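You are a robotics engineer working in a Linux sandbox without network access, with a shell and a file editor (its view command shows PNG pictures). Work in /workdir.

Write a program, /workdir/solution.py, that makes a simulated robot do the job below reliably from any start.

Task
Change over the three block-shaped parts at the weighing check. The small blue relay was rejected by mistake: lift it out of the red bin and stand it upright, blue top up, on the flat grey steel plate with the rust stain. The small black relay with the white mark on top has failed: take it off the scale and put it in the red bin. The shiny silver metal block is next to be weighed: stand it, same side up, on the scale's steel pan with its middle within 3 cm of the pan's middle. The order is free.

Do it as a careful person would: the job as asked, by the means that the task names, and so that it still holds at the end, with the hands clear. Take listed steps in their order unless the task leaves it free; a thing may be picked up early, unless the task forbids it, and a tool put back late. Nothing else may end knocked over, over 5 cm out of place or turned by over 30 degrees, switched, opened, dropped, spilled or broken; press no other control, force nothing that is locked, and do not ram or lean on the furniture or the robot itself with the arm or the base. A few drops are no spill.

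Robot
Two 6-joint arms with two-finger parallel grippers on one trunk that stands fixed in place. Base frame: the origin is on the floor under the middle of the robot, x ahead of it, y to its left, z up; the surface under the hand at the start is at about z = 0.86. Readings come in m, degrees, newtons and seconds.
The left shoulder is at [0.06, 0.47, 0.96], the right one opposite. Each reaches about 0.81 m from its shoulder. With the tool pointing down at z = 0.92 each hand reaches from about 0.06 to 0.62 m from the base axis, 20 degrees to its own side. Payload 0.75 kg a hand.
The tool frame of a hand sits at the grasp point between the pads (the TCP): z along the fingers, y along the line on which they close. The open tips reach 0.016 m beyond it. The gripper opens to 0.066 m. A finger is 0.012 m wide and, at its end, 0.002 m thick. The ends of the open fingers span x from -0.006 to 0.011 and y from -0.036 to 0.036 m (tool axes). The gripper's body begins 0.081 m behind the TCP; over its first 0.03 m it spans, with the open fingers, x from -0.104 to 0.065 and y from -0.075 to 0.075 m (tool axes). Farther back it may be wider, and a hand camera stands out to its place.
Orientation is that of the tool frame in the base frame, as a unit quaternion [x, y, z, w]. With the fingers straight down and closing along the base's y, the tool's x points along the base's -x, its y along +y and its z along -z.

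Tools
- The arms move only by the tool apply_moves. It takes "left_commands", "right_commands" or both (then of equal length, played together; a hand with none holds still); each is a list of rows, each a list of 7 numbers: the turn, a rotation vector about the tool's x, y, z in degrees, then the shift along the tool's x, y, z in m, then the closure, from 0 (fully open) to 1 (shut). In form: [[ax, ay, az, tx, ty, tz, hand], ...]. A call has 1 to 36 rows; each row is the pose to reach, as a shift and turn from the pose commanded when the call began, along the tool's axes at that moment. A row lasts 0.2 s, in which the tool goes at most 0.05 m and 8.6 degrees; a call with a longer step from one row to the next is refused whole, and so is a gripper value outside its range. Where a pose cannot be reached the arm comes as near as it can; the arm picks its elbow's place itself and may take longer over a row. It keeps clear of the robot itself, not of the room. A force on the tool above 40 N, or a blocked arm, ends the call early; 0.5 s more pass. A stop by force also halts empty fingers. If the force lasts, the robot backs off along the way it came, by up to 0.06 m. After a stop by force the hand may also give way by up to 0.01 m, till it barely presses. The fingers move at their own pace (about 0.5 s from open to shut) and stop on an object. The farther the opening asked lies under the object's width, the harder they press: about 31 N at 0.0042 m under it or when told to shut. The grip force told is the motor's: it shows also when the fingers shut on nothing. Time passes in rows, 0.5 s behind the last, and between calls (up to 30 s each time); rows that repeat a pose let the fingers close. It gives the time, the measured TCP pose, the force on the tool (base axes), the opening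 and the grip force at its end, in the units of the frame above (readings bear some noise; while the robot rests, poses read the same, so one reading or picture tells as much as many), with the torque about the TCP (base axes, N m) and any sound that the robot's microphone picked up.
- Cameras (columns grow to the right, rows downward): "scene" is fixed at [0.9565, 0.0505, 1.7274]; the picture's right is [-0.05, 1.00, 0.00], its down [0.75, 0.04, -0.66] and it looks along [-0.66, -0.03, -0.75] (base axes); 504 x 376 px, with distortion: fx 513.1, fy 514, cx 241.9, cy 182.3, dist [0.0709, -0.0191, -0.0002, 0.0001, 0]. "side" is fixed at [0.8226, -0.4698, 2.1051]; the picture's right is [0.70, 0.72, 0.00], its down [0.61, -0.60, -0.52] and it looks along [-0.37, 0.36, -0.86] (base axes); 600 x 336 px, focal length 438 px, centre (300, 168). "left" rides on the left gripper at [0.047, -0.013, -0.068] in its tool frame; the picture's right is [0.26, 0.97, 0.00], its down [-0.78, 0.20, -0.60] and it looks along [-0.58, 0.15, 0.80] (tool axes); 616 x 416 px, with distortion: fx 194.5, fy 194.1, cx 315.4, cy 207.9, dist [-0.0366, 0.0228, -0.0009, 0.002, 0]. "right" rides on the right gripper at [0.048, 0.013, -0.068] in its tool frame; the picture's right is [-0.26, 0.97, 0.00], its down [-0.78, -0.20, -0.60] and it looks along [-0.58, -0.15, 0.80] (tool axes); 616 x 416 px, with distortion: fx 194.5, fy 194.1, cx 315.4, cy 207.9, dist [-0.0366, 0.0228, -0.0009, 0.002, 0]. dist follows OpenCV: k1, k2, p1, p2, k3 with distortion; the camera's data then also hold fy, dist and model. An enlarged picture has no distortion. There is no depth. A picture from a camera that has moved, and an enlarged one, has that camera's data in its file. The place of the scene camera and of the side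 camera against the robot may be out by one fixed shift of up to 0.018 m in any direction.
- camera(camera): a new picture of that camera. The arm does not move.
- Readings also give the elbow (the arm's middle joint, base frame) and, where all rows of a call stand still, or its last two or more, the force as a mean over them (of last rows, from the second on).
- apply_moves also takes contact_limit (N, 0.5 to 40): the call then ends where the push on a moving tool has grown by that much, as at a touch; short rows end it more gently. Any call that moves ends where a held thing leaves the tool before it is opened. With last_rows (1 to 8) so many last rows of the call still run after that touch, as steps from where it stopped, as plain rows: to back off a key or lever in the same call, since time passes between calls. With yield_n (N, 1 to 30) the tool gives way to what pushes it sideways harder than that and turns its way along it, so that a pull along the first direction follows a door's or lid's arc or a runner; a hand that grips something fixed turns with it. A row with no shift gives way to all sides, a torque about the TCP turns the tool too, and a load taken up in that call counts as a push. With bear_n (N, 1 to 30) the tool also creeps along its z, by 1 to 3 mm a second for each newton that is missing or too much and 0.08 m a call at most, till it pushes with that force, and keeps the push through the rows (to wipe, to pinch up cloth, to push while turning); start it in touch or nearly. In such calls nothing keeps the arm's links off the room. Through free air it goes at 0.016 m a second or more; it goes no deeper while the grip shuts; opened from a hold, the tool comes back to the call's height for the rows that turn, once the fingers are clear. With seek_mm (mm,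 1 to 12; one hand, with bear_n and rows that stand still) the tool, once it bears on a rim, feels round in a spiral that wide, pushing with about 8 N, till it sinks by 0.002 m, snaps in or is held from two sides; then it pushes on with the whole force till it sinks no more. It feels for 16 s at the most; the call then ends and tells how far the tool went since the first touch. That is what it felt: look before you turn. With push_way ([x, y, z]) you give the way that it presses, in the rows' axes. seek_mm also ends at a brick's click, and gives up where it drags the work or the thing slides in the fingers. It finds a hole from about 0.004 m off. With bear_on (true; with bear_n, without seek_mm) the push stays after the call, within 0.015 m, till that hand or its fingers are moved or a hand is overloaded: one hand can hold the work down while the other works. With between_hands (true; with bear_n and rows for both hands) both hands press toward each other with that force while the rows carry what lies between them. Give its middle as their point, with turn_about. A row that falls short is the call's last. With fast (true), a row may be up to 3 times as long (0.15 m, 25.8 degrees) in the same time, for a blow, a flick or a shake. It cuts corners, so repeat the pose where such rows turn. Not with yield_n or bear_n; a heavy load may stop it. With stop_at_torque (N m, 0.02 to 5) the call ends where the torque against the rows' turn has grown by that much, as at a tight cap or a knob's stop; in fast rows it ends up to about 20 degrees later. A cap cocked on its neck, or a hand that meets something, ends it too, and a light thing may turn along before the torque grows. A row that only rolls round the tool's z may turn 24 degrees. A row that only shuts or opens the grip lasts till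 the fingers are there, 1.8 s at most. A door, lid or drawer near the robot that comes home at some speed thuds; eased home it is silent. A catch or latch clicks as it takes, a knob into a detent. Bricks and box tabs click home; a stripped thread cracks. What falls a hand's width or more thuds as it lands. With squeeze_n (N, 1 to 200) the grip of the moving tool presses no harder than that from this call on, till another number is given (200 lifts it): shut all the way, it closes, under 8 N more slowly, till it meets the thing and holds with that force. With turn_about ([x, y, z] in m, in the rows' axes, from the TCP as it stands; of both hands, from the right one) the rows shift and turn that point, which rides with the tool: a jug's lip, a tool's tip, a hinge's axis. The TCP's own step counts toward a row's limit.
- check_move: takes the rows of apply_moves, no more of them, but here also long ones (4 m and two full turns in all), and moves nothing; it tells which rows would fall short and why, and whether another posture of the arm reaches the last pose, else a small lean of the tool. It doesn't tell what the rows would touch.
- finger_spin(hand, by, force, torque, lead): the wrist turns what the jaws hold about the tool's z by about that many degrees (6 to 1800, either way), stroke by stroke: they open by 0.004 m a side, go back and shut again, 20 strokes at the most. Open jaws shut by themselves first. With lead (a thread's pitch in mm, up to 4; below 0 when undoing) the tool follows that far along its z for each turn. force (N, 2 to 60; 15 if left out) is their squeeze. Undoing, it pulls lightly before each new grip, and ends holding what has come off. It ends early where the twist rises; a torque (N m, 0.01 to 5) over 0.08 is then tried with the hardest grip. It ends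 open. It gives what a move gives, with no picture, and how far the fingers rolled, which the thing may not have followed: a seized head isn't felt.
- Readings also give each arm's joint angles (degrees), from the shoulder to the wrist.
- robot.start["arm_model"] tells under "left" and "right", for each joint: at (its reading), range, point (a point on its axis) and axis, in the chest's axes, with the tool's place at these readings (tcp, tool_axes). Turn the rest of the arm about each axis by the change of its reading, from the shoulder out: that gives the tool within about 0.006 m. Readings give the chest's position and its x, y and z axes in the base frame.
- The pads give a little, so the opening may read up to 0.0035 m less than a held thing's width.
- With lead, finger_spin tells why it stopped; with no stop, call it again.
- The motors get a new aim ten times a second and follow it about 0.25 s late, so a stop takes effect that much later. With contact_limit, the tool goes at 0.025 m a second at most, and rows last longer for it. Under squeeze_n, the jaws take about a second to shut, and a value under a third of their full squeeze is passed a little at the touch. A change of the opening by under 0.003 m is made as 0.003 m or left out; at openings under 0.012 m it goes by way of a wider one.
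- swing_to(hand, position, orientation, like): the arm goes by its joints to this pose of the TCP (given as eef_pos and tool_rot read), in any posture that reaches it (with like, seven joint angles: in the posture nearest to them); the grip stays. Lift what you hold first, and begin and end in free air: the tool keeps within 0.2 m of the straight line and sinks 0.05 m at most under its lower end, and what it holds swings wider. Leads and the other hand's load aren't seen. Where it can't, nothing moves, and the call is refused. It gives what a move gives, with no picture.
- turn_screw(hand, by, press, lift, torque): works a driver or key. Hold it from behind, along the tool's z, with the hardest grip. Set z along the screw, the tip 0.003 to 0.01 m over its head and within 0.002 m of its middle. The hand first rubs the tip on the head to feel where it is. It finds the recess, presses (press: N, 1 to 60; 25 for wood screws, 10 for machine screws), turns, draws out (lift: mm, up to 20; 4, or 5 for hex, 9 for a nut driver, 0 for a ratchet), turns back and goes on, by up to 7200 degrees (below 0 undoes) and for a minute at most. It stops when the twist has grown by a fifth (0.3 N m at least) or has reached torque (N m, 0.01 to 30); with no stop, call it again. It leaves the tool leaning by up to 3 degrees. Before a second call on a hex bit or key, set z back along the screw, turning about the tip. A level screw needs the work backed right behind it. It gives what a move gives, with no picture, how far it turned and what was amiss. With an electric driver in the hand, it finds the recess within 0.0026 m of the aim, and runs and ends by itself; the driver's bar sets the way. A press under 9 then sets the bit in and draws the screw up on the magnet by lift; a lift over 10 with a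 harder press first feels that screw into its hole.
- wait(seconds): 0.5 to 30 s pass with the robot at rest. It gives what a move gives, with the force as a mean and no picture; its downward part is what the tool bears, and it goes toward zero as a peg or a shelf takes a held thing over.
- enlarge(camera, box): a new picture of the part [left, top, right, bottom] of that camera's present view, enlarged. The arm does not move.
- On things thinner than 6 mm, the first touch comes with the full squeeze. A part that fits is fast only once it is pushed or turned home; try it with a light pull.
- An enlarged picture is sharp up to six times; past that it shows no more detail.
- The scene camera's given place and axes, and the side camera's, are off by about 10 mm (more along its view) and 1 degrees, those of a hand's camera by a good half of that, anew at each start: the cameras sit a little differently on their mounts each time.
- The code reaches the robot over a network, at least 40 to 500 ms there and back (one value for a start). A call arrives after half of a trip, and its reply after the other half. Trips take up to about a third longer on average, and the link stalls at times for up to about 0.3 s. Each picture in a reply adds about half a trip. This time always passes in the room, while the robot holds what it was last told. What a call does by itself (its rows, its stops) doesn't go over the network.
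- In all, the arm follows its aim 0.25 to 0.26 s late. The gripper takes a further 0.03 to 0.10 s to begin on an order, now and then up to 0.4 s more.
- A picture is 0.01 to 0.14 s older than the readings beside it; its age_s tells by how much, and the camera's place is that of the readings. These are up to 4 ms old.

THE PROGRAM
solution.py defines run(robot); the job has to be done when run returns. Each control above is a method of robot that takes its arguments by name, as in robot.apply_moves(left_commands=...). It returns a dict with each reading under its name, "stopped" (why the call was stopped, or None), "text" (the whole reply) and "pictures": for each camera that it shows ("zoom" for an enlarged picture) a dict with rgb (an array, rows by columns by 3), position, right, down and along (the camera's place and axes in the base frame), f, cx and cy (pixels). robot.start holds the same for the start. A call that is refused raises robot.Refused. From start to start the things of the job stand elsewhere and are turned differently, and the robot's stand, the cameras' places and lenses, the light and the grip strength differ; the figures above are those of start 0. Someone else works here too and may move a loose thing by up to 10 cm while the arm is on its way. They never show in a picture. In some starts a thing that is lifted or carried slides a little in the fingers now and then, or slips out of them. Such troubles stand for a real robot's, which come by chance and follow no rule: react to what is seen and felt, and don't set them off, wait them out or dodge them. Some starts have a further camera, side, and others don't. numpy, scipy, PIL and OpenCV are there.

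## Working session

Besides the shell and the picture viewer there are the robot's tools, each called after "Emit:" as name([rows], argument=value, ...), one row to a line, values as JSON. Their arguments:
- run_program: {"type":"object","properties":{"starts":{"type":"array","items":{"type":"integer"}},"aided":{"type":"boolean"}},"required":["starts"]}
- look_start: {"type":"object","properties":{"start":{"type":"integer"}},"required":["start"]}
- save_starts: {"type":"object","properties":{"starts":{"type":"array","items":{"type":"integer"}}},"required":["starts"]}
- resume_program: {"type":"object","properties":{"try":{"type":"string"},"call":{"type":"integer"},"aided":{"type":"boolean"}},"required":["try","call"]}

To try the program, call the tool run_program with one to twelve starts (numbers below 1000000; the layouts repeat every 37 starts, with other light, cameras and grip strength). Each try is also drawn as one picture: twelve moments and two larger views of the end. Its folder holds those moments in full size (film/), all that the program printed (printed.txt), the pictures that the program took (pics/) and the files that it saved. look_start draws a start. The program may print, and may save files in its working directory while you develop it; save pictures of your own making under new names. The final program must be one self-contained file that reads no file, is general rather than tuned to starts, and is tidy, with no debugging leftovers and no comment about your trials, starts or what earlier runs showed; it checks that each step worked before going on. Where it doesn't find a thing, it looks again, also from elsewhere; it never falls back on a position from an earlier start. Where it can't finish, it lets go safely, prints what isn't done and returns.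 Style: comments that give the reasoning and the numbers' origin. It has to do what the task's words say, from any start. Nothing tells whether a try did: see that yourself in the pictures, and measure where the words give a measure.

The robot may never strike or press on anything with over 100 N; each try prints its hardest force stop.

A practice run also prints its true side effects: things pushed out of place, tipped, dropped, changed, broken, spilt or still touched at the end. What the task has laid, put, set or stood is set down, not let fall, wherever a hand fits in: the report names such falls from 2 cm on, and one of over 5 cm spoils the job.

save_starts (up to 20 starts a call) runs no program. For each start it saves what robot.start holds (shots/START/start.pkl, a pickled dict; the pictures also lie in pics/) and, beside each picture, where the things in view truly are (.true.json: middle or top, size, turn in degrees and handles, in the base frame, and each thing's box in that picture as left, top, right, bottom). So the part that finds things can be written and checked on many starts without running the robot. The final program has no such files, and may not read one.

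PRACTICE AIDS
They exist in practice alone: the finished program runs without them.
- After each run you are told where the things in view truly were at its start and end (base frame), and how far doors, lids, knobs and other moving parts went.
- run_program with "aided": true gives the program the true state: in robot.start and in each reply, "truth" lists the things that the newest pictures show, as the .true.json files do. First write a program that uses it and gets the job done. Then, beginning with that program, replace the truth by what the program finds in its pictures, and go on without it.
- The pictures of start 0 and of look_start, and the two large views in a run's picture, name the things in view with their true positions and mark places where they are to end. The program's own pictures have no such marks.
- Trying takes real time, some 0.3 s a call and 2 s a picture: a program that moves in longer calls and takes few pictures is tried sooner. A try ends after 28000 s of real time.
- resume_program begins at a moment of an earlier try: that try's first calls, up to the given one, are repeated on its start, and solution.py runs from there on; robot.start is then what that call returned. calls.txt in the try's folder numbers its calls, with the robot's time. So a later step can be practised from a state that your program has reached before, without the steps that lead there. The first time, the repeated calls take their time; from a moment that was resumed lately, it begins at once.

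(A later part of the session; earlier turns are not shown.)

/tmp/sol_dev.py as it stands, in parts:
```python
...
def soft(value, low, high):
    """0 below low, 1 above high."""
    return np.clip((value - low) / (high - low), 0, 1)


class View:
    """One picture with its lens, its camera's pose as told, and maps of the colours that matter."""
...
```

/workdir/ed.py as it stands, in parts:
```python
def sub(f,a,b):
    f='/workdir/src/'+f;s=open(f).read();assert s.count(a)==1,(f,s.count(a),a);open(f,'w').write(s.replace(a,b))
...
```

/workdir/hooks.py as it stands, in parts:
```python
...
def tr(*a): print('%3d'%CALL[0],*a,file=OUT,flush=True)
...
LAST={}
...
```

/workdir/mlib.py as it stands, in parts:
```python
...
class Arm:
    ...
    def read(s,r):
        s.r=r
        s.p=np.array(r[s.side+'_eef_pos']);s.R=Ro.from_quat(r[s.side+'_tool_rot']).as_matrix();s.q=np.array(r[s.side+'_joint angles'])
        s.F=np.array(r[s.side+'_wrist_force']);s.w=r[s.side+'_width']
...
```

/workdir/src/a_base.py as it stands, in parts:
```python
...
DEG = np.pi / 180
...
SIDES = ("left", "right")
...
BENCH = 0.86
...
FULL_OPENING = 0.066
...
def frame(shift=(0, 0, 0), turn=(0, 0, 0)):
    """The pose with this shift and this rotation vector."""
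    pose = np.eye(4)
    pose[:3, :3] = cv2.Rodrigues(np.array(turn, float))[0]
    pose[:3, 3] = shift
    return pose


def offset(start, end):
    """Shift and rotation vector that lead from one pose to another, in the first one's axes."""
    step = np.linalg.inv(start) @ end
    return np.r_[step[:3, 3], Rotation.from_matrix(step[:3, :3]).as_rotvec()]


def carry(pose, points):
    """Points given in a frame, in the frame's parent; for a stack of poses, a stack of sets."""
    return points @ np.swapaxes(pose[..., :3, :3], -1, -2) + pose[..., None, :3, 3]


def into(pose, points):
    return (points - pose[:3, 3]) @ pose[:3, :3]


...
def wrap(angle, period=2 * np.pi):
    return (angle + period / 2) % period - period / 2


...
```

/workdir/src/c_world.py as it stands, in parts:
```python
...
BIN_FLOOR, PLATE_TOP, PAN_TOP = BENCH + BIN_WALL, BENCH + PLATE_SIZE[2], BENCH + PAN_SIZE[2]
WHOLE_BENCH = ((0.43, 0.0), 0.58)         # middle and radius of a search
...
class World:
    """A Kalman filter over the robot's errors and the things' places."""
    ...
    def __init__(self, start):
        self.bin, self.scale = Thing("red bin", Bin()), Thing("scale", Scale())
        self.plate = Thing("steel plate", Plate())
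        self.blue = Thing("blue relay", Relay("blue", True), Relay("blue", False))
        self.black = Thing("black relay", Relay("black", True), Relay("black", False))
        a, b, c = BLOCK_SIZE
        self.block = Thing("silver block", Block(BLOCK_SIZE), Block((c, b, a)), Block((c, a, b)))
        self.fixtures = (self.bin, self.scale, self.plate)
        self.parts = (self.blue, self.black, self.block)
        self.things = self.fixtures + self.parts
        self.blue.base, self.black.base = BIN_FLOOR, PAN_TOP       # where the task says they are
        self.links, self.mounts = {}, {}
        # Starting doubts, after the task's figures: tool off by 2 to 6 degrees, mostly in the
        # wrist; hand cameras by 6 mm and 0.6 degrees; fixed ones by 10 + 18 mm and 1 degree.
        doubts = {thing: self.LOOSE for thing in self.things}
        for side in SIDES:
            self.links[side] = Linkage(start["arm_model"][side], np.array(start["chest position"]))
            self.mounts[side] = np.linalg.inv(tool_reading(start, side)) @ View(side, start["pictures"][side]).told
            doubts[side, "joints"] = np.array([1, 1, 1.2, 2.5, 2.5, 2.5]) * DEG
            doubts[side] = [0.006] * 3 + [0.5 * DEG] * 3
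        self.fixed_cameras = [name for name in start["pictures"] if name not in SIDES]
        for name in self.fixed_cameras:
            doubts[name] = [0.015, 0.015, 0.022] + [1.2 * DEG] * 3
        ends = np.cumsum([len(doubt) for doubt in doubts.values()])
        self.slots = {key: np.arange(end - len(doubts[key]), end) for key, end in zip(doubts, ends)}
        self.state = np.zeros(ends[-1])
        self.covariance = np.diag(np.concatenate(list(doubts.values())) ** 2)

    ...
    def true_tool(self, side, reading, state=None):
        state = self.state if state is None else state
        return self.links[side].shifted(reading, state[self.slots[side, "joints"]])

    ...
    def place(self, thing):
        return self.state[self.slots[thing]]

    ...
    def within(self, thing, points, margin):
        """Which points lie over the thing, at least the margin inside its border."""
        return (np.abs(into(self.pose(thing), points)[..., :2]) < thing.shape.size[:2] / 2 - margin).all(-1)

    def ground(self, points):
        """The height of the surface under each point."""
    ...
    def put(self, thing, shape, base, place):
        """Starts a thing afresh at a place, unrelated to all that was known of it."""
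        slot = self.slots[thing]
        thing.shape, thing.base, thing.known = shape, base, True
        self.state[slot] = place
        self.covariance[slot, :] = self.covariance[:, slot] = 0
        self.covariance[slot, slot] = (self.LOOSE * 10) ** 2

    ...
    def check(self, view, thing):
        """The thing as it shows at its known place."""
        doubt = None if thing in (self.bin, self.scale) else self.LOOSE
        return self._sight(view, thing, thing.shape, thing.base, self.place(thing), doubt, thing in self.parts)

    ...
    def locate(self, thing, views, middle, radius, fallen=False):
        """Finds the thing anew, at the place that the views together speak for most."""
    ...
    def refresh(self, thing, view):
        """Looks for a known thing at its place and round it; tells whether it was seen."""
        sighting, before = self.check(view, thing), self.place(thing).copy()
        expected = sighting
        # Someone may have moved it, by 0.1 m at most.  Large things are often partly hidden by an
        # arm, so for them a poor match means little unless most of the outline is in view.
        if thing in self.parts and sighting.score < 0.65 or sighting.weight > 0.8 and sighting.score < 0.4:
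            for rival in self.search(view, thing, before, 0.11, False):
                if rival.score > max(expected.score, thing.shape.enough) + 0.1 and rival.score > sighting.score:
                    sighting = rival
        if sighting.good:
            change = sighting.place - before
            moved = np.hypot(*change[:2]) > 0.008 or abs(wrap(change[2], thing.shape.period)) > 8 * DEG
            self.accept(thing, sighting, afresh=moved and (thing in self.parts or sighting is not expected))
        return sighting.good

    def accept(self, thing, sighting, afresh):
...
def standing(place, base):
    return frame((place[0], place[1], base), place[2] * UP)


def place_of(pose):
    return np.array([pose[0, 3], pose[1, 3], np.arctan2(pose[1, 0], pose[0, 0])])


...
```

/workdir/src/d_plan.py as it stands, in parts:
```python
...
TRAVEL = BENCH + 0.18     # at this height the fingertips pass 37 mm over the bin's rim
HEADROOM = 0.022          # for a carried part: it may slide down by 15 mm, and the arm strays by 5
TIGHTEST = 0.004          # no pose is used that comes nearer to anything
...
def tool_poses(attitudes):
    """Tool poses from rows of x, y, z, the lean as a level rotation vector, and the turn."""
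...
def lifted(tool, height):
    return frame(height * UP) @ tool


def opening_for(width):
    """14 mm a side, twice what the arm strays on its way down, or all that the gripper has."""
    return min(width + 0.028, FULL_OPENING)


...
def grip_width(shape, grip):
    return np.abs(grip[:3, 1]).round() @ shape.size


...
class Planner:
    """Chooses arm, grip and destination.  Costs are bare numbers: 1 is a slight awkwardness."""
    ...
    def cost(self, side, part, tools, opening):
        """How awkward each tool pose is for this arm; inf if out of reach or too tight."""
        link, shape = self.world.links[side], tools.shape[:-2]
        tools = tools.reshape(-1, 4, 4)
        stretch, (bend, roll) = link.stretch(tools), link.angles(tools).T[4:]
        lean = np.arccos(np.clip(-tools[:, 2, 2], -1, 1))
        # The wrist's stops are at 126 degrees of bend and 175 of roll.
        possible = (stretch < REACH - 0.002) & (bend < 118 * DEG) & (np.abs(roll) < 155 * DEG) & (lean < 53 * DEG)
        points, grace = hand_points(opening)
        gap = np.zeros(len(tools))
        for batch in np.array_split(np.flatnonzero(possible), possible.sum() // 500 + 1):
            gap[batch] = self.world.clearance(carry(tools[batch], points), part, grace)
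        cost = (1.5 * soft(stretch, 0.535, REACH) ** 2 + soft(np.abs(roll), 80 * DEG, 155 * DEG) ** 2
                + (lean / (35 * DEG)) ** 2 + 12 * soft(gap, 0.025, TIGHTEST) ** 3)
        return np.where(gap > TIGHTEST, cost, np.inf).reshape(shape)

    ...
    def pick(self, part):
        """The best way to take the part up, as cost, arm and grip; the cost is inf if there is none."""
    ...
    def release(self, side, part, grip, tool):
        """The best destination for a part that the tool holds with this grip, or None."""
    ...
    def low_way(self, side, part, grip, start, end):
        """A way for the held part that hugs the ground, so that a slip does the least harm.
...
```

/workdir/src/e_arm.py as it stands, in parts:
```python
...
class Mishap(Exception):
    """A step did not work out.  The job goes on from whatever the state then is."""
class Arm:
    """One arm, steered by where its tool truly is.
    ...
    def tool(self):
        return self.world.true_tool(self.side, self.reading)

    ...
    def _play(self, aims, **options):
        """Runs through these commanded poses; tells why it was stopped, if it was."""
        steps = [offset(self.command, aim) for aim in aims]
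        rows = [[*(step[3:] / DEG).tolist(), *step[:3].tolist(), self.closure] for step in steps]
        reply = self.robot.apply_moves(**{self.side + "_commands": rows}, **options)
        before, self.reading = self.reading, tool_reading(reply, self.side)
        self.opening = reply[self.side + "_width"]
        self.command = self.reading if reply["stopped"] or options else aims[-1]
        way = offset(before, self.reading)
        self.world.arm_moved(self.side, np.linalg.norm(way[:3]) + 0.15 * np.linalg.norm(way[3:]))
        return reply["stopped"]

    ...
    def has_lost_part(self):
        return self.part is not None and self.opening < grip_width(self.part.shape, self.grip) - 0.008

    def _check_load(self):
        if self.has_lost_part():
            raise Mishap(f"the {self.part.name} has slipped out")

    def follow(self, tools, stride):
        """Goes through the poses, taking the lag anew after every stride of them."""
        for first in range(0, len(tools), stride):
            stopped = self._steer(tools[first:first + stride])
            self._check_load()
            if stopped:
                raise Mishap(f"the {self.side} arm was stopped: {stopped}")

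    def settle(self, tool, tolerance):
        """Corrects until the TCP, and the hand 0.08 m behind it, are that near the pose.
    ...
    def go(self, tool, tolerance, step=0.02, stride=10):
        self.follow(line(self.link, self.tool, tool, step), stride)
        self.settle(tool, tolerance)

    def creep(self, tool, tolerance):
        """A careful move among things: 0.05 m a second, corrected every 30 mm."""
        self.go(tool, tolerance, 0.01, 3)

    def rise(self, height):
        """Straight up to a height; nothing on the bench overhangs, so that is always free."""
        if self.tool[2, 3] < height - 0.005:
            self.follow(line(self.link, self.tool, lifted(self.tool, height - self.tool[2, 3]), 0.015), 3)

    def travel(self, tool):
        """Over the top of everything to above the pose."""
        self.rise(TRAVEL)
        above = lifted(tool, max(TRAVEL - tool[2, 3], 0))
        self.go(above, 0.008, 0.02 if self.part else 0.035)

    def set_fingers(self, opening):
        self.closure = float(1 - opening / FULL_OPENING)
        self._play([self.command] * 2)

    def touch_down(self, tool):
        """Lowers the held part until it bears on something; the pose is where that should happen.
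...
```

```bash
cd /workdir && cat src/f_job.py hooks.py build.py ed.py
```

```text
# ----------------------------------------------------------------------------------- the job

class Job:
    """Works toward the goal one step at a time, each chosen from what is known by then."""

    STEPS = 60            # an undisturbed job takes about a dozen
    HOVER = 0.065         # over the grip pose: the fingertips then clear the part by 25 mm
    # Where the hands look from, one round after another: x, y left, y right and turn.
    LOOKOUTS = ((0.31, 0.20, -0.15, 0), (0.42, 0.12, -0.24, 0), (0.27, 0.34, -0.02, 0),
                (0.40, 0.32, -0.08, -50 * DEG), (0.30, 0.06, -0.32, 50 * DEG))

    def __init__(self, robot):
        self.robot, self.world = robot, World(robot.start)
        self.planner = Planner(self.world)
        self.arms = {side: Arm(robot, self.world, side) for side in SIDES}
        self.placed = set()       # parts that were set down by hand and seen standing afterwards
        self.lost = set()         # things that were known once, and are best sought near there
        self.misses = {thing: 0 for thing in self.world.things}

    # Looking.

    def look(self, arm):
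        """Takes a picture by hand, and lets the large things in it correct the arm's pose."""
        view = arm.look()
        for thing in self.world.fixtures:
            if thing.known:
                self.world.refresh(thing, view)
        return view

    def overview(self, round_):
        """Views from all cameras, with the hands 0.27 m over the bench and out of the way."""
        world = self.world
        x, y_left, y_right, turn = self.LOOKOUTS[round_]
        for arm in self.arms.values():
            arm.rise(TRAVEL)
        # The hand that has to make room goes first.
        moves = zip(self.arms.values(), (y_left, y_right))
        for arm, y in sorted(moves, key=lambda move: (move[0].tool[1, 3] - move[1]) * move[0].link.shoulder[1]):
            arm.travel(tool_poses([x, y, BENCH + 0.27, 0, 0, turn])[0])
        fixed = [View(name, self.robot.camera(camera=name)["pictures"][name]) for name in world.fixed_cameras]
        # Bin and scale come first: they show each camera where it is.
        for view in fixed:
            for thing in (world.bin, world.scale):
                if thing.known:
                    world.refresh(thing, view)
                else:
                    world.locate(thing, [view], *WHOLE_BENCH)
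        return [self.look(arm) for arm in self.arms.values()] + fixed

    def find(self, things):
        """Seeks these things; each miss makes the next search wider and from elsewhere."""
        world = self.world
        views = self.overview(max(self.misses[thing] for thing in things))
        for thing in things:
            if not thing.known:
                near = thing in self.lost and self.misses[thing] < 2
                area = (world.place(thing), 0.2) if near else WHOLE_BENCH
                fallen = thing in world.parts and (thing in self.lost or self.misses[thing] > 0)
                world.locate(thing, views, *area, fallen)
            self.misses[thing] = 0 if thing.known else self.misses[thing] + 1

    def lose(self, part):
        part.known = False
        self.placed.discard(part)
        self.lost.add(part)

    def confirm(self):
        """Looks at the finished work once more with all cameras; tells whether it still holds."""
        views = self.overview(0)
        for part in list(self.placed):
            sightings = [self.world.check(view, part) for view in views]
            self.dbg=[round(s.evidence,2) for s in sightings]
            if sum(sighting.evidence for sighting in sightings) < 0:
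                self.lose(part)
                return False
        return True

    # Handling.

    def park(self, arm):
        """Takes the hand up and out to its own side, clear of the other arm's work."""
        x, y, _ = arm.link.shoulder
        rest = tool_poses([x + 0.24, 0.9 * y, BENCH + 0.29, 0, 0, 0])[0]
        if np.linalg.norm(arm.tool[:3, 3] - rest[:3, 3]) > 0.05:
            arm.travel(rest)

    def take(self, part, side, grip):
        """Grips the part, after a look from just above it and another with the fingers round it."""
        arm, world = self.arms[side], self.world
        planned, width = world.pose(part), grip_width(part.shape, grip)
        for other in self.arms.values():
            if other is not arm:
                self.park(other)
        arm.travel(planned @ grip)
        arm.set_fingers(opening_for(width))
        for height, tolerance in ((self.HOVER, 0.004), (0.0, 0.0025)):
            arm.creep(lifted(planned @ grip, height), tolerance)
            if not world.refresh(part, self.look(arm)):
                self.lose(part)
                raise Mishap(f"the {part.name} is not where it was")
            planned = self.track(part, planned)
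            arm.settle(lifted(planned @ grip, height), tolerance)
        self.placed.discard(part)
        error = offset(planned @ grip, arm.tool)
        arm.set_fingers(0.0)
        # The pads give by up to 3.5 mm.
        if abs(arm.opening + 0.001 - width) > 0.005:
            arm.set_fingers(opening_for(width))
            self.lose(part)
            raise Mishap(f"the fingers missed the {part.name}")
        # Closing pads centre the part and square it up; the rest of the error stays.
        arm.part, arm.grip = part, grip @ frame((error[0], 0, error[2]), (0, error[4], 0))
        part.known = False

    def track(self, part, planned):
        """The part's new pose, turned as near as can be to the planned one, if that is close."""
        change = self.world.place(part) - place_of(planned)
        change[2] = wrap(change[2], part.shape.period)
        if np.hypot(*change[:2]) > 0.015 or abs(change[2]) > 15 * DEG:
            raise Mishap(f"the {part.name} is not as planned for")
        return standing(place_of(planned) + change, part.base)

    def deliver(self, arm):
        """Carries the held part to its goal or a stopover, sets it down and sees that it stands."""
        part, world = arm.part, self.world
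        destination = self.planner.release(arm.side, part, arm.grip, arm.tool)
        if destination is None:
            raise Mishap(f"there is no place for the {part.name}")
        hover = lifted(destination.pose @ arm.grip, HEADROOM)
        way = self.planner.low_way(arm.side, part, arm.grip, arm.tool, hover)
        arm.rise(way[0][2, 3])
        arm.follow(way, 8)
        # From over the bin's rim the camera can tell where the hand is; from inside it cannot.
        for pose in ([way[-1]] if way[-1][2, 3] > hover[2, 3] + 0.04 else []) + [hover]:
            arm.creep(pose, 0.004)
            before = np.array([world.place(thing) for thing in world.fixtures])
            self.look(arm)
            if np.abs([world.place(thing) for thing in world.fixtures] - before)[:, :2].max() > 0.008:
                raise Mishap(f"the place for the {part.name} is not as planned for")
            arm.settle(pose, 0.004)
        arm.touch_down(destination.pose @ arm.grip)
        released, seat = arm.reading, np.linalg.inv(destination.pose @ arm.grip) @ destination.stand
        width, arm.part = grip_width(part.shape, arm.grip), None
        arm.set_fingers(opening_for(width))
        arm.rise(arm.tool[2, 3] + self.HOVER)
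        view = self.look(arm)
        expected = place_of(world.true_tool(arm.side, released) @ seat)
        world.put(part, destination.shape, destination.stand[2, 3], expected)
        # A toppled relay seen end-on looks upright, but 15 mm or more out of place.
        if not world.refresh(part, view) or np.hypot(*(world.place(part) - expected)[:2]) > 0.01:
            self.lose(part)
            raise Mishap(f"the {part.name} is not standing where it was set down")
        self.placed.add(part)

    # The course of the job.

    def holder(self, part):
        world = self.world
        return {world.blue: world.plate, world.black: world.bin, world.block: world.scale}[part]

    def done(self, part):
        world, holder = self.world, self.holder(part)
        if not (part in self.placed and holder.known):
            return False
        middle = world.pose(part)[:3, 3]
        if part is world.black:
            return part.base == BIN_FLOOR and world.within(holder, middle, 0.01)
        if part is world.blue:
            return part.shape.upright and part.base == PLATE_TOP and world.within(holder, middle, 0.018)
        # 30 mm are allowed; 10 of them are kept for errors of measuring.
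        off_middle = np.linalg.norm(middle[:2] - world.place(holder)[:2])
        return part.shape.upright and part.base == PAN_TOP and off_middle < 0.02

    def step(self):
        """Does the next thing that is due; tells whether there is nothing more to do."""
        world = self.world
        for arm in self.arms.values():
            if arm.has_lost_part():
                world.put(arm.part, arm.part.shape, BENCH, place_of(arm.tool))
                self.lose(arm.part)
                arm.part = None
                arm.rise(TRAVEL)
                arm.set_fingers(FULL_OPENING)
            if arm.part:
                self.deliver(arm)
                return False
        missing = [t for t in world.things if not t.known and self.misses[t] < len(self.LOOKOUTS)]
        if missing:
            self.find(missing)
            return False
        # Without bin and scale, neither the arms' errors nor the obstacles are known.
        due = [part for part in world.parts if world.bin.known and world.scale.known
               and part.known and self.holder(part).known and not self.done(part)]
        # The easiest part goes first.  The block waits for an empty pan unless it is in the way.
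        plans = [(*self.planner.pick(part), part) for part in due]
        self.dbg=[round(float(p[0]),1) for p in plans]
        cost, side, grip, part = min(plans, key=lambda plan: plan[0] + 4 * (plan[3] is world.block),
                                     default=(np.inf,) * 4)
        if np.isfinite(cost):
            self.take(part, side, grip)
            return False
        return self.confirm()

    def work(self):
        for _ in range(self.STEPS):
            try:
                if self.step():
                    break
            except Mishap as mishap:
                print(f"{mishap}; trying again")
        for part in self.world.parts:
            if not self.done(part):
                print(f"Not done: the {part.name} is not in its place.")


def run(robot):
    Job(robot).work()


# ---- dev hooks (not part of the final program)
import pickle, time
np.set_printoptions(precision=1,suppress=True,linewidth=200)
LOG=[];OUT=open('trace.txt','w');CALL=[0];TRUTH={}
def tr(*a): print('%3d'%CALL[0],*a,file=OUT,flush=True)
class Spy:
    def __init__(s,r): s.r=r;s.start=r.start;s.t=0
    def __getattr__(s,n):
        f=getattr(s.r,n)
        def g(**k):
            r=f(**k);CALL[0]+=1;s.last=r
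            if r.get('stopped'): tr('STOPPED',r['stopped'],'|',r['text'][:300].replace('\n',' '))
            if 'sound' in r['text'].lower() or 'heard' in r['text'].lower(): tr('SOUND',[l for l in r['text'].split('\n') if 'sound' in l.lower() or 'heard' in l.lower()])
            LOG.append((CALL[0],n,k,{a:b for a,b in r.items() if a!='pictures'},{a:{c:(cv2.imencode('.png',d)[1] if c=='rgb' else d) for c,d in b.items()} for a,b in (r.get('pictures') or {}).items()}))
            return r
        return g
def hook(cls,name,after=None,before=None):
    f=getattr(cls,name)
    def g(s,*a,**k):
        if before: before(s,*a,**k)
        r=f(s,*a,**k)
        if after: after(s,r,*a,**k)
        return r
    setattr(cls,name,g)
def pl(W,th): p=W.place(th);return '(%.0f,%.0f,%.0f) z%.0f%s'%(p[0]*1000,p[1]*1000,wrap(p[2])/DEG,th.base*1000,'' if th.shape.upright else ' LYING')
OVER=[]
def draw(view,shape,pose,col):
    if not hasattr(view,'im'): view.im=(view.rgb*255).astype('uint8');view.call=CALL[0];OVER.append([CALL[0],view.im])
    try:
        for u in Outline(view,shape,pose,[]).pixels: cv2.circle(view.im,tuple(np.round(u*16).astype(int)),11,col,-1,cv2.LINE_AA,4)
    except Exception: pass
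hook(World,'accept',lambda W,r,th,s,afresh:(draw(s.view,s.shape,s.fit.pose,(0,255,0)),afresh and tr('  afresh',th.name,s.view.camera,'%.2f'%s.score,pl(W,th))))
LAST={}
hook(World,'check',lambda W,s,v,th:(LAST.__setitem__(th,s),s.good or draw(v,s.shape,s.fit.pose,(255,0,255))))
def _rf(W,r,th,v):
    s=LAST[th]
    if th in W.parts or (not r and s.weight>0.8): tr('  refresh',th.name,v.camera,r,'m%.2f c%.2f s%.2f'%(s.fit.match,s.colour,s.fit.share),pl(W,th))
hook(World,'refresh',_rf)
hook(World,'locate',lambda W,r,th,*a,**k:tr(' locate',th.name,r,pl(W,th),[(float(e),tuple((p*100).astype(int).tolist())) for e,p in sorted(W.dbg,key=lambda a:-a[0])]))
hook(World,'find_mount',lambda W,r,side,*a:tr(' mount',side,r,W.state[W.slots[side]][:3]*1000))
def _ih(W,r,v,shape,grip):
    draw(v,shape,W.dbg.pose,(0,255,255));e=offset(grip,np.linalg.inv(W.dbg.pose)@W._tool_in_camera(v.camera,W.state))
    tr('  in hand m%.2f s%.2f'%(W.dbg.match,W.dbg.share),e[:3]*1000,e[3:]/DEG)
hook(World,'find_in_hand',_ih)
hook(Job,'take',None,lambda J,p,side,g:tr('TAKE',p.name,side,pl(J.world,p),'w%.0f tilt%.0f h%.0f yaw%.0f cost%s'%(grip_width(p.shape,g)*1000,np.arcsin(g[2,0])/DEG,g[2,3]*1000,attitude(J.world.links[side],J.world.pose(p)@g)[5]/DEG,J.dbg)))
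hook(Planner,'release',lambda P,d,side,p,g,t:tr('DELIVER',p.name,side,d and ((d.stand[:3,3]*1000).round(),round(attitude(P.world.links[side],d.pose@g)[5]/DEG),round(d.rest,1))))
hook(Job,'find',None,lambda J,w:tr('FIND',[t.name for t in w]))
hook(Job,'confirm',lambda J,r:tr('CONFIRM',r,getattr(J,'dbg',None)))
def _st(A,r,tool,tol):
    e=offset(A.tool,within_reach(A.link,tool));n=CALL[0]-A.c0
    if n>3 or (tol<0.0045 and np.linalg.norm(e[:3])>0.0045): tr('   settle n%d'%n,A.tool[:3,:3]@e[:3]*1000,e[3:]/DEG,'lag',(A.command-A.reading)[:3,3]*1000)
hook(Arm,'settle',_st,lambda A,*a:setattr(A,'c0',CALL[0]))
hook(Arm,'set_fingers',lambda A,r,o:o==0 and tr('  fingers %.0f -> %.1f'%(o*1000,A.opening*1000),A.robot.last.get(A.side+'_grasp_force')))
hook(Arm,'touch_down',lambda A,r,t:tr('  touch',[round(float(b)*1000,1) for a,b in A.dbg],'dz %.1f'%((A.tool[2,3]-t[2,3])*1000),'Fz',[l[3].get(A.side+'_wrist_force',[0]*3)[2] for l in LOG[-len(A.dbg)-1:]]))
_init=Mishap.__init__
Mishap.__init__=lambda s,m:(tr('MISHAP',m),_init(s,m))[1]
def run(robot):
    t0=time.process_time();J=Job(Spy(robot))
    try: J.work()
    finally:
        W=J.world;tr('END cpu %.0f'%(time.process_time()-t0),'sim',[l[3]['time_s'] for l in LOG if 'time_s' in l[3]][-1],*[t.name[:5]+pl(W,t) for t in W.things])
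        tr('offsets',*[W.state[W.slots[s,'joints']]/DEG for s in SIDES])
        pickle.dump((robot.start,LOG,[(c,cv2.imencode('.jpg',i,[1,92])[1]) for c,i in OVER]),open('log.pkl','wb'))
import glob,sys,re
s=''.join(open(f).read() for f in sorted(glob.glob('/workdir/src/*.py')))
if len(sys.argv)>1 and sys.argv[1]=='final':
    s=''.join(l for l in s.splitlines(True) if 'self.dbg' not in l)
else:
    s+=open('/workdir/hooks.py').read()
    for f in sys.argv[1:]: s+=open(f).read()
compile(s,'solution.py','exec');open('/workdir/solution.py','w').write(s);print(len(s.splitlines()),'lines')
def sub(f,a,b):
    f='/workdir/src/'+f;s=open(f).read();assert s.count(a)==1,(f,s.count(a),a);open(f,'w').write(s.replace(a,b))
def between(f,a,b,new):
    f='/workdir/src/'+f;s=open(f).read();assert s.count(a)==1,(f,s.count(a),a);i=s.index(a);j=s.index(b,i) if b else len(s);open(f,'w').write(s[:i]+new+s[j:])
```

```bash
cd /workdir && cp -r src src_v1 && cat > /tmp/e1.py <<'EOF'
import sys; sys.path.insert(0,'/workdir')
from ed import *
sub('c_world.py','''        """Looks for a known thing at its place and round it; tells whether it was seen."""''','''        """Looks for a known thing at its place and round it, and returns the best sighting."""''')
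sub('c_world.py','''            self.accept(thing, sighting, afresh=moved and (thing in self.parts or sighting is not expected))
        return sighting.good''','''            self.accept(thing, sighting, afresh=moved and (thing in self.parts or sighting is not expected))
        return sighting''')
sub('c_world.py','''        self.links, self.mounts = {}, {}
''','''        self.links, self.mounts = {}, {}
        self.snags = {side: [] for side in SIDES}                  # poses in which an arm was stopped
''')
sub('d_plan.py','''        return np.where(gap > TIGHTEST, cost, np.inf).reshape(shape)''','''        # What has stopped the arm once may do so again, so a different attitude is tried there.
        for snag in self.world.snags[side]:
            near = soft(np.linalg.norm(tools[:, :3, 3] - snag[:3, 3], axis=1), 0.08, 0.04)
            cost += 4 * near * soft(np.abs(tools - snag).max(axis=(1, 2)), 0.4, 0)
        return np.where(gap > TIGHTEST, cost, np.inf).reshape(shape)''')
sub('e_arm.py','''            if stopped:
                raise Mishap(f"the {self.side} arm was stopped: {stopped}")''','''            if stopped:
                self.world.snags[self.side].append(self.tool)
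                raise Mishap(f"the {self.side} arm was stopped: {stopped}")''')
sub('e_arm.py','''        reply = self.robot.apply_moves(**{self.side + "_commands": rows}, **options)
''','''        try:
            reply = self.robot.apply_moves(**{self.side + "_commands": rows}, **options)
        except self.robot.Refused as refusal:
            raise Mishap(f"a move of the {self.side} arm was refused: {refusal}") from refusal
''')
EOF
python3 /tmp/e1.py; cat rp.py; cat sm.py; cat ov.py; ls runs | tail -20
```

```text
import sys,pickle,glob,cv2,os,numpy as np
# replays a logged run through the run's own program (or the current one); extra code may hook in
def load(name,current=False):
    run=os.path.abspath(glob.glob(f'/workdir/runs/{name}*')[0]);S,LOG,OV=pickle.load(open(run+'/log.pkl','rb'))
    os.makedirs('/tmp/rp%d'%os.getpid(),exist_ok=True);os.chdir('/tmp/rp%d'%os.getpid())
    G={};exec(open('/workdir/solution.py' if current else run+'/solution.py').read(),G)
    class End(BaseException): pass
    class Fake:
        start=S;i=0;stop=10**9
        class Refused(Exception): pass
        def __getattr__(s,n):
            def g(**k):
                if s.i>=min(len(LOG),s.stop): raise End
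                c,m,kk,r,p=LOG[s.i];s.i+=1;assert m==n,(c,m,n)
                return dict(r,pictures={a:{c:(cv2.imdecode(d,1) if c=='rgb' else d) for c,d in b.items()} for a,b in p.items()})
            return g
    return G,Fake(),End,LOG
import sys,glob,re,pickle,numpy as np
# short summary of dev runs
for run in sorted(sum([glob.glob(f'runs/{a}*') for a in sys.argv[1:]],[])):
    T=open(run+'/trace.txt').read().split('\n')
    takes=[l.split()[2][:3]+l.split()[4][0] for l in T if ' TAKE ' in l]
    end=[l for l in T if ' END ' in l];print('==',run[5:],' '.join(takes),end[0][:22] if end else 'NO END')
    for l in T:
        m=re.search(r'refresh .* (True|False) m([\d.]+) c([\d.]+)',l)
        if any(k in l for k in('MISHAP','settle','STOPPED','SOUND','DROP','CONFIRM False')) or (m and (float(m[2])<0.55 or float(m[3])<0.5)): print('  ',l[:130])
        m=re.search(r'touch (\[.*?\]) dz (\S+)',l)
        if m and (abs(float(m[2]))>4 or m[1].count(',')>1): print('  ',l[:130])
import sys,pickle,cv2,numpy as np,glob
from show import grid
# ov.py RUN call call ... [c = crop round the fingers]
run=glob.glob(f'runs/{sys.argv[1]}*')[0];S,LOG,OV=pickle.load(open(run+'/log.pkl','rb'))
crop='c' in sys.argv;calls=[int(a) for a in sys.argv[2:] if a.isdigit()];ims=[];lab=[]
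for c in calls:
    got=[cv2.imdecode(j,1) for k,j in OV if k==c] or [cv2.imdecode(p['rgb'],1) for l in LOG if l[0]==c for p in l[4].values()]
    for im in got:
        if crop and im.shape[1]==616: im=cv2.resize(im[10:270,170:470],None,fx=1.4,fy=1.4,interpolation=cv2.INTER_CUBIC)
        ims.append(im);lab.append(c)
grid(ims,'v/a.png',min(len(ims),4 if crop else 3),1 if crop or len(ims)<3 else 0.85,lab)
009_start11
009_start12
009_start19
009_start3
010_start38
010_start39
010_start41
010_start42
010_start43
010_start44
010_start45
010_start52
011_start43
012_start43
013_start43
014_start43
015_start41
015_start42
015_start44
015_start50
```

```bash
cd /workdir && cat > src/f_job.py <<'EOF'


# ----------------------------------------------------------------------------------- the job

class Job:
    """Works toward the goal one step at a time, each chosen from what is known by then."""

    STEPS = 70            # an undisturbed job takes about a dozen
    HOVER = 0.065         # over the grip pose: the fingertips then clear the part by 25 mm
    # Where the hands look from, one round after another: x, y left, y right and turn.
    LOOKOUTS = ((0.31, 0.20, -0.15, 0), (0.42, 0.12, -0.24, 0), (0.27, 0.34, -0.02, 0),
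                (0.40, 0.32, -0.08, -50 * DEG), (0.30, 0.06, -0.32, 50 * DEG))

    def __init__(self, robot):
        self.robot, self.world = robot, World(robot.start)
        self.planner = Planner(self.world)
        self.arms = {side: Arm(robot, self.world, side) for side in SIDES}
        self.placed = set()       # parts that were set down by hand and seen standing afterwards
        self.lost = set()         # parts that went astray and have not been in the hand since
        self.searches = {thing: 0 for thing in self.world.things}     # that have led to no grip yet

    # Looking.

    def look(self, arm):
        """Takes a picture by hand, and lets the large things in it correct the arm's pose."""
        view = arm.look()
        for thing in self.world.fixtures:
            if thing.known:
                self.world.refresh(thing, view)
        return view

    def overview(self, round_):
        """Views from all cameras, with the hands 0.27 m over the bench and out of the way."""
        world = self.world
        x, y_left, y_right, turn = self.LOOKOUTS[round_]
        for arm in self.arms.values():
            arm.rise(TRAVEL)
        # The hand that has to make room goes first.
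        moves = zip(self.arms.values(), (y_left, y_right))
        for arm, y in sorted(moves, key=lambda move: (move[0].tool[1, 3] - move[1]) * move[0].link.shoulder[1]):
            arm.travel(tool_poses([x, y, BENCH + 0.27, 0, 0, turn])[0])
        fixed = [View(name, self.robot.camera(camera=name)["pictures"][name]) for name in world.fixed_cameras]
        # Bin and scale come first: they show each camera where it is.
        for view in fixed:
            for thing in (world.bin, world.scale):
                if thing.known:
                    world.refresh(thing, view)
                else:
                    world.locate(thing, [view], *WHOLE_BENCH)
        return [self.look(arm) for arm in self.arms.values()] + fixed

    def find(self, things):
        """Seeks these things; each further search is wider and from elsewhere."""
        world = self.world
        views = self.overview(max(self.searches[thing] for thing in things))
        for thing in things:
            if not thing.known:
                near = thing in self.lost and self.searches[thing] < 2
                area = (world.place(thing), 0.2) if near else WHOLE_BENCH
                fallen = thing in world.parts and (thing in self.lost or self.searches[thing] > 0)
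                world.locate(thing, views, *area, fallen)
            self.searches[thing] += thing in self.lost or not thing.known

    def lose(self, part):
        part.known = False
        self.placed.discard(part)
        self.lost.add(part)

    def confirm(self):
        """Looks at the finished work once more with all cameras; tells whether it still holds."""
        finished = [part for part in self.world.parts if self.done(part)]
        views = self.overview(0)
        for part in finished:
            sightings = [self.world.check(view, part) for view in views]
            self.dbg=[round(s.evidence,2) for s in sightings]
            if sum(sighting.evidence for sighting in sightings) < 0:
                self.lose(part)
        return all(self.done(part) for part in finished)

    # Handling.

    def park(self, arm):
        """Takes the hand up and out to its own side, clear of the other arm's work."""
        x, y, _ = arm.link.shoulder
        rest = tool_poses([x + 0.24, 0.9 * y, BENCH + 0.29, 0, 0, 0])[0]
        if np.linalg.norm(arm.tool[:3, 3] - rest[:3, 3]) > 0.05:
            arm.travel(rest)

    def take(self, part, side, grip):
        """Grips the part, after a look from just above it and another with the fingers round it."""
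        arm, world = self.arms[side], self.world
        planned, width = world.pose(part), grip_width(part.shape, grip)
        for other in self.arms.values():
            if other is not arm:
                self.park(other)
        arm.travel(planned @ grip)
        arm.set_fingers(opening_for(width))
        # The second look is from the side, maybe against a dark ground, and need only half agree.
        for height, tolerance, agreement in ((self.HOVER, 0.004, 1.0), (0.0, 0.0025, 0.5)):
            arm.creep(lifted(planned @ grip, height), tolerance)
            if world.refresh(part, self.look(arm)).score <= agreement * part.shape.enough:
                self.lose(part)
                raise Mishap(f"the {part.name} is not where it was")
            planned = self.track(part, planned)
            arm.settle(lifted(planned @ grip, height), tolerance)
        self.placed.discard(part)
        error = offset(planned @ grip, arm.tool)
        arm.set_fingers(0.0)
        # The pads give by up to 3.5 mm.
        if abs(arm.opening + 0.001 - width) > 0.005:
            self.lose(part)
            arm.set_fingers(opening_for(width))
            raise Mishap(f"the fingers missed the {part.name}")
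        # Closing pads centre the part and square it up; the rest of the error stays.
        arm.part, arm.grip = part, grip @ frame((error[0], 0, error[2]), (0, error[4], 0))
        part.known, self.searches[part] = False, 0
        self.lost.discard(part)

    def track(self, part, planned):
        """The part's new pose, turned as near as can be to the planned one, if that is close."""
        change = self.world.place(part) - place_of(planned)
        change[2] = wrap(change[2], part.shape.period)
        if np.hypot(*change[:2]) > 0.015 or abs(change[2]) > 15 * DEG:
            raise Mishap(f"the {part.name} is not as planned for")
        return standing(place_of(planned) + change, part.base)

    def deliver(self, arm):
        """Carries the held part to its goal or a stopover, sets it down and sees that it stands."""
        part, world = arm.part, self.world
        destination = self.planner.release(arm.side, part, arm.grip, arm.tool)
        if destination is None:
            self.put_back(arm)
            raise Mishap(f"there is no place for the {part.name}")
        hover = lifted(destination.pose @ arm.grip, HEADROOM)
        way = self.planner.low_way(arm.side, part, arm.grip, arm.tool, hover)
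        arm.creep(way[0], 0.004)
        arm.follow(way, 8)
        # From over the bin's rim the camera can tell where the hand is; from inside it cannot.
        for pose in ([way[-1]] if way[-1][2, 3] > hover[2, 3] + 0.04 else []) + [hover]:
            arm.creep(pose, 0.004)
            before = np.array([world.place(thing) for thing in world.fixtures])
            self.look(arm)
            if np.abs([world.place(thing) for thing in world.fixtures] - before)[:, :2].max() > 0.008:
                raise Mishap(f"the place for the {part.name} is not as planned for")
            arm.settle(pose, 0.004)
        arm.touch_down(destination.pose @ arm.grip)
        released, seat = arm.reading, np.linalg.inv(destination.pose @ arm.grip) @ destination.stand
        self.let_go(arm)
        view = self.look(arm)
        expected = place_of(world.true_tool(arm.side, released) @ seat)
        world.put(part, destination.shape, destination.stand[2, 3], expected)
        # A toppled relay seen end-on looks upright, but 15 mm or more out of place.
        if not world.refresh(part, view).good or np.hypot(*(world.place(part) - expected)[:2]) > 0.01:
            self.lose(part)
            raise Mishap(f"the {part.name} is not standing where it was set down")
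        self.lost.discard(part)
        self.placed.add(part)

    def let_go(self, arm):
        """Opens and goes up clear of the part, which counts as astray until it is seen again."""
        part, width = arm.part, grip_width(arm.part.shape, arm.grip)
        self.world.put(part, part.shape, BENCH, place_of(arm.tool))
        self.lose(part)
        arm.part = None
        # Fingers that have shut on nothing rise first, as the part may lie right beside them.
        if arm.opening > width / 2:
            arm.set_fingers(opening_for(width))
        arm.rise(arm.tool[2, 3] + self.HOVER)

    def put_back(self, arm):
        """Sets the held part down on whatever is beneath it."""
        corners = carry(arm.tool, into(arm.grip, arm.part.shape.faces.reshape(-1, 3)))
        try:
            arm.touch_down(lifted(arm.tool, -np.min(corners[:, 2] - self.world.ground(corners))))
        except Mishap as mishap:
            print(mishap)
        self.let_go(arm)

    # The course of the job.

    def holder(self, part):
        world = self.world
        return {world.blue: world.plate, world.black: world.bin, world.block: world.scale}[part]

    def done(self, part):
        world, holder = self.world, self.holder(part)
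        if not (part in self.placed and holder.known):
            return False
        middle = world.pose(part)[:3, 3]
        if part is world.black:
            return part.base == BIN_FLOOR and world.within(holder, middle, 0.01)
        if part is world.blue:
            return part.shape.upright and part.base == PLATE_TOP and world.within(holder, middle, 0.018)
        # 30 mm are allowed; 10 of them are kept for errors of measuring.
        off_middle = np.linalg.norm(middle[:2] - world.place(holder)[:2])
        return part.shape.upright and part.base == PAN_TOP and off_middle < 0.02

    def step(self):
        """Does the next thing that is due; tells whether there is nothing more to do."""
        world = self.world
        for arm in self.arms.values():
            if arm.has_lost_part():
                self.let_go(arm)
                arm.set_fingers(FULL_OPENING)
            if arm.part:
                self.deliver(arm)
                return False
        missing = [t for t in world.things if not t.known and self.searches[t] < len(self.LOOKOUTS)]
        if missing:
            self.find(missing)
            return False
        # Without bin and scale, neither the arms' errors nor the obstacles are known.
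        due = [part for part in world.parts if world.bin.known and world.scale.known
               and part.known and self.holder(part).known and not self.done(part)]
        # The easiest part goes first.  The block waits for an empty pan unless it is in the way.
        plans = [(*self.planner.pick(part), part) for part in due]
        self.dbg=[round(float(p[0]),1) for p in plans]
        cost, side, grip, part = min(plans, key=lambda plan: plan[0] + 4 * (plan[3] is world.block),
                                     default=(np.inf,) * 4)
        if np.isfinite(cost):
            self.take(part, side, grip)
            return False
        return self.confirm()

    def leave(self):
        """Leaves the hands empty and high, whatever has happened, and tells what is not done."""
        for arm in self.arms.values():
            try:
                if arm.part:
                    self.put_back(arm)
                arm.rise(TRAVEL)
            except Mishap as mishap:
                print(mishap)
        for part in self.world.parts:
            if not self.done(part):
                print(f"Not done: the {part.name} is not in its place.")

    def work(self):
        try:
            for _ in range(self.STEPS):
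                try:
                    if self.step():
                        break
                except Mishap as mishap:
                    print(f"{mishap}; trying again")
        finally:
            self.leave()


def run(robot):
    Job(robot).work()
EOF
python3 - <<'EOF'
s=open('/workdir/hooks.py').read()
s=s.replace("def __init__(s,r): s.r=r;s.start=r.start;s.t=0","def __init__(s,r): s.r=r;s.start=r.start;s.t=0;s.Refused=r.Refused")
s=s.replace("""    s=LAST[th]
    if th in W.parts""","""    s=LAST[th];r=r.good
    if th in W.parts""")
open('/workdir/hooks.py','w').write(s)
EOF
cat > inj.py <<'EOF'

# ---- dev: let a part fall on its way, once for each relay or for the block
INJ=dict(WHO)
_low=Planner.low_way
def _lw(P,side,part,grip,a,b):
    way=_low(P,side,part,grip,a,b);key=part.name.split()[0]
    if INJ.get(key):
        INJ[key]-=1;PEND[:]=[way]
    return way
Planner.low_way=_lw
PEND=[]
_fol=Arm.follow
def _f(A,tools,stride):
    if PEND and tools is PEND[0]:
        PEND.clear();rng=np.random.default_rng(int(abs(A.reading[0,3])*1e4)+CALL[0]);k=max(1,int(len(tools)*rng.uniform(0.15,0.9)))
        _fol(A,tools[:k],stride)
        t=lifted(A.tool,rng.uniform(0.015,0.04))@frame(turn=(0,rng.choice([-1,1])*rng.uniform(TILT*.5,TILT)*DEG,0))
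        A.go(t,0.01);tr('DROP',A.part.name,(A.tool[:3,3]*1000).round())
        A.set_fingers(FULL_OPENING);p,A.part=A.part,None;A.rise(A.tool[2,3]+0.03);A.set_fingers(0);A.part=p
        A._check_load()
    _fol(A,tools,stride)
Arm.follow=_f
EOF
echo "WHO=dict(blue=1,black=1);TILT=35" > cfg.py; python3 build.py cfg.py inj.py
```

```text
1686 lines
```

Emit:
run_program(starts=[0,1,2,15], aided=true)

```text
start 0: the program ran to its end; ended at 430 s after 189 calls; force stops 1, the hardest at 58 N; side effects: relay tipped; relay was dropped, not set down; skirted relay was let fall 4 cm into its place; picture: runs/016_start0/film.png
truly, at the start (base frame, m): skirted relay middle [0.45, 0.15, 0.887], turned -90.0 degrees; bare steel backing plate middle [0.262, 0.349, 0.865], turned -89.0 degrees; skirted relay middle [0.361, -0.171, 0.933], turned -13.0 degrees; red reject bin middle [0.49, 0.15, 0.922], turned -90.0 degrees; billet alloy block middle [0.293, 0.035, 0.883], turned -72.0 degrees; parts scale pan top [0.445, -0.16, 0.91], turned 180.0 degrees; scale power key middle [0.265, -0.22, 0.894], slid to -0.0 (shut 0.0, open 0.002); parts scale middle [0.41, -0.16, 0.885], turned 180.0 degrees; scale tare key middle [0.265, -0.27, 0.894], slid to -0.0 (shut 0.0, open 0.002)
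truly, at the end (base frame, m): skirted relay middle [0.424, 0.195, 0.878], turned 88.0 degrees; bare steel backing plate middle [0.262, 0.349, 0.865], turned -89.0 degrees; skirted relay middle [0.292, 0.026, 0.929], turned -24.0 degrees; red reject bin middle [0.49, 0.15, 0.922], turned -90.0 degrees; billet alloy block middle [0.295, 0.03, 0.883], turned -72.0 degrees; parts scale pan top [0.445, -0.16, 0.91], turned 180.0 degrees; scale power key middle [0.265, -0.22, 0.894], slid to -0.0 (shut 0.0, open 0.002); parts scale middle [0.41, -0.16, 0.885], turned 180.0 degrees; scale tare key middle [0.265, -0.27, 0.894], slid to -0.0 (shut 0.0, open 0.002)
truly, parts that move: scale power key slides from 0 (shut) to 2 (open) mm: -0 at the start, -0 to -0 on the way, -0 at the end; scale tare key slides from 0 (shut) to 2 (open) mm: -0 at the start, -0 to -0 on the way, -0 at the end
the blue relay has slipped out; trying again
the black relay has slipped out; trying again
the silver block is not where it was; trying again
the black relay is not where it was; trying again
the left arm was stopped: stopped in row 1 (left hand): the force on the tool passed its limit at 58 N (the readings are from after the stop); the commanded pose is now the measured one; trying again
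the black relay is not where it was; trying again
Not done: the blue relay is not in its place.
Not done: the black relay is not in its place.
Not done: the silver block is not in its place.

start 1: the program ran to its end; ended at 337 s after 204 calls; force stops 0; side effects: relay is still touched; picture: runs/016_start1/film.png
truly, at the start (base frame, m): skirted relay middle [0.45, 0.1, 0.887], turned -90.0 degrees; bare steel backing plate middle [0.352, 0.286, 0.865], turned -110.0 degrees; skirted relay middle [0.406, -0.226, 0.933], turned 2.0 degrees; red reject bin middle [0.49, 0.1, 0.922], turned -90.0 degrees; billet alloy block middle [0.288, 0.059, 0.883], turned -53.0 degrees; parts scale pan top [0.445, -0.21, 0.91], turned -180.0 degrees; scale power key middle [0.265, -0.27, 0.894], slid to -0.0 (shut 0.0, open 0.002); parts scale middle [0.41, -0.21, 0.885], turned -180.0 degrees; scale tare key middle [0.265, -0.32, 0.894], slid to -0.0 (shut 0.0, open 0.002)
truly, at the end (base frame, m): skirted relay middle [0.357, 0.283, 0.893], turned -136.0 degrees; bare steel backing plate middle [0.352, 0.286, 0.865], turned -110.0 degrees; skirted relay middle [0.158, -0.01, 0.847], turned 113.0 degrees; red reject bin middle [0.49, 0.1, 0.922], turned -90.0 degrees; billet alloy block middle [0.449, -0.21, 0.933], turned -88.0 degrees; parts scale pan top [0.445, -0.21, 0.91], turned -180.0 degrees; scale power key middle [0.265, -0.27, 0.894], slid to -0.0 (shut 0.0, open 0.002); parts scale middle [0.41, -0.21, 0.885], turned -180.0 degrees; scale tare key middle [0.265, -0.32, 0.894], slid to -0.0 (shut 0.0, open 0.002); wire brush middle [0.3, 0.6, 0.88], turned -90.0 degrees
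truly, parts that move: scale power key slides from 0 (shut) to 2 (open) mm: -0 at the start, -0 to -0 on the way, -0 at the end; scale tare key slides from 0 (shut) to 2 (open) mm: -0 at the start, -0 to -0 on the way, -0 at the end; degreaser spray bottle trigger turns from 0 (shut) to 20 (open) degrees: -0 at the start, -0 to -0 on the way, -0 at the end
the blue relay has slipped out; trying again
the black relay is not as planned for; trying again
the black relay has slipped out; trying again
Not done: the black relay is not in its place.

start 2: the program ran to its end; ended at 364 s after 265 calls; force stops 0; side effects: relay was dropped, not set down; picture: runs/016_start2/film.png
truly, at the start (base frame, m): skirted relay middle [0.45, 0.15, 0.887], turned -90.0 degrees; bare steel backing plate middle [0.305, 0.296, 0.865], turned -172.0 degrees; skirted relay middle [0.37, -0.115, 0.933], turned -20.0 degrees; red reject bin middle [0.49, 0.15, 0.922], turned -90.0 degrees; billet alloy block middle [0.291, 0.073, 0.883], turned -92.0 degrees; parts scale pan top [0.445, -0.16, 0.91], turned -180.0 degrees; scale tare key middle [0.265, -0.27, 0.894], slid to -0.0 (shut 0.0, open 0.002); scale power key middle [0.265, -0.22, 0.894], slid to -0.0 (shut 0.0, open 0.002); parts scale middle [0.41, -0.16, 0.885], turned -180.0 degrees
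truly, at the end (base frame, m): skirted relay middle [0.311, 0.295, 0.893], turned 134.0 degrees; bare steel backing plate middle [0.305, 0.296, 0.865], turned -172.0 degrees; skirted relay middle [0.461, 0.142, 0.878], turned -180.0 degrees; red reject bin middle [0.49, 0.15, 0.922], turned -90.0 degrees; billet alloy block middle [0.449, -0.156, 0.933], turned -118.0 degrees; parts scale pan top [0.445, -0.16, 0.91], turned 180.0 degrees; scale power key middle [0.265, -0.22, 0.894], slid to -0.0 (shut 0.0, open 0.002); parts scale middle [0.41, -0.16, 0.885], turned 180.0 degrees; scale tare key middle [0.265, -0.27, 0.894], slid to -0.0 (shut 0.0, open 0.002)
truly, parts that move: scale tare key slides from 0 (shut) to 2 (open) mm: -0 at the start, -0 to -0 on the way, -0 at the end; scale power key slides from 0 (shut) to 2 (open) mm: -0 at the start, -0 to -0 on the way, -0 at the end; degreaser spray bottle trigger turns from 0 (shut) to 20 (open) degrees: -0 at the start, -0 to -0 on the way, -0 at the end
the blue relay has slipped out; trying again
the black relay has slipped out; trying again

start 15: the program ran to its end; ended at 401 s after 251 calls; force stops 0; side effects: none; picture: runs/016_start15/film.png
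truly, at the start (base frame, m): skirted relay middle [0.5, 0.2, 0.887], turned -90.0 degrees; bare steel backing plate middle [0.323, 0.308, 0.865], turned 82.0 degrees; skirted relay middle [0.42, -0.214, 0.933], turned 129.0 degrees; red reject bin middle [0.54, 0.2, 0.922], turned -90.0 degrees; billet alloy block middle [0.3, 0.12, 0.883], turned -94.0 degrees; parts scale pan top [0.495, -0.11, 0.91], turned -180.0 degrees; scale tare key middle [0.315, -0.22, 0.894], slid to -0.0 (shut 0.0, open 0.002); scale power key middle [0.315, -0.17, 0.894], slid to -0.0 (shut 0.0, open 0.002)
truly, at the end (base frame, m): skirted relay middle [0.324, 0.307, 0.893], turned -136.0 degrees; bare steel backing plate middle [0.323, 0.308, 0.865], turned 82.0 degrees; skirted relay middle [0.516, 0.177, 0.878], turned 179.0 degrees; red reject bin middle [0.54, 0.2, 0.922], turned -90.0 degrees; billet alloy block middle [0.499, -0.111, 0.933], turned -121.0 degrees; parts scale pan top [0.495, -0.11, 0.91], turned 180.0 degrees; scale power key middle [0.315, -0.17, 0.894], slid to -0.0 (shut 0.0, open 0.002); scale tare key middle [0.315, -0.22, 0.894], slid to -0.0 (shut 0.0, open 0.002); parts scale middle [0.46, -0.11, 0.885], turned 180.0 degrees
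truly, parts that move: scale tare key slides from 0 (shut) to 2 (open) mm: -0 at the start, -0 to -0 on the way, -0 at the end; scale power key slides from 0 (shut) to 2 (open) mm: -0 at the start, -0 to -0 on the way, -0 at the end
the blue relay has slipped out; trying again
the silver block is not as planned for; trying again
the black relay has slipped out; trying again
the black relay is not standing where it was set down; trying again
```

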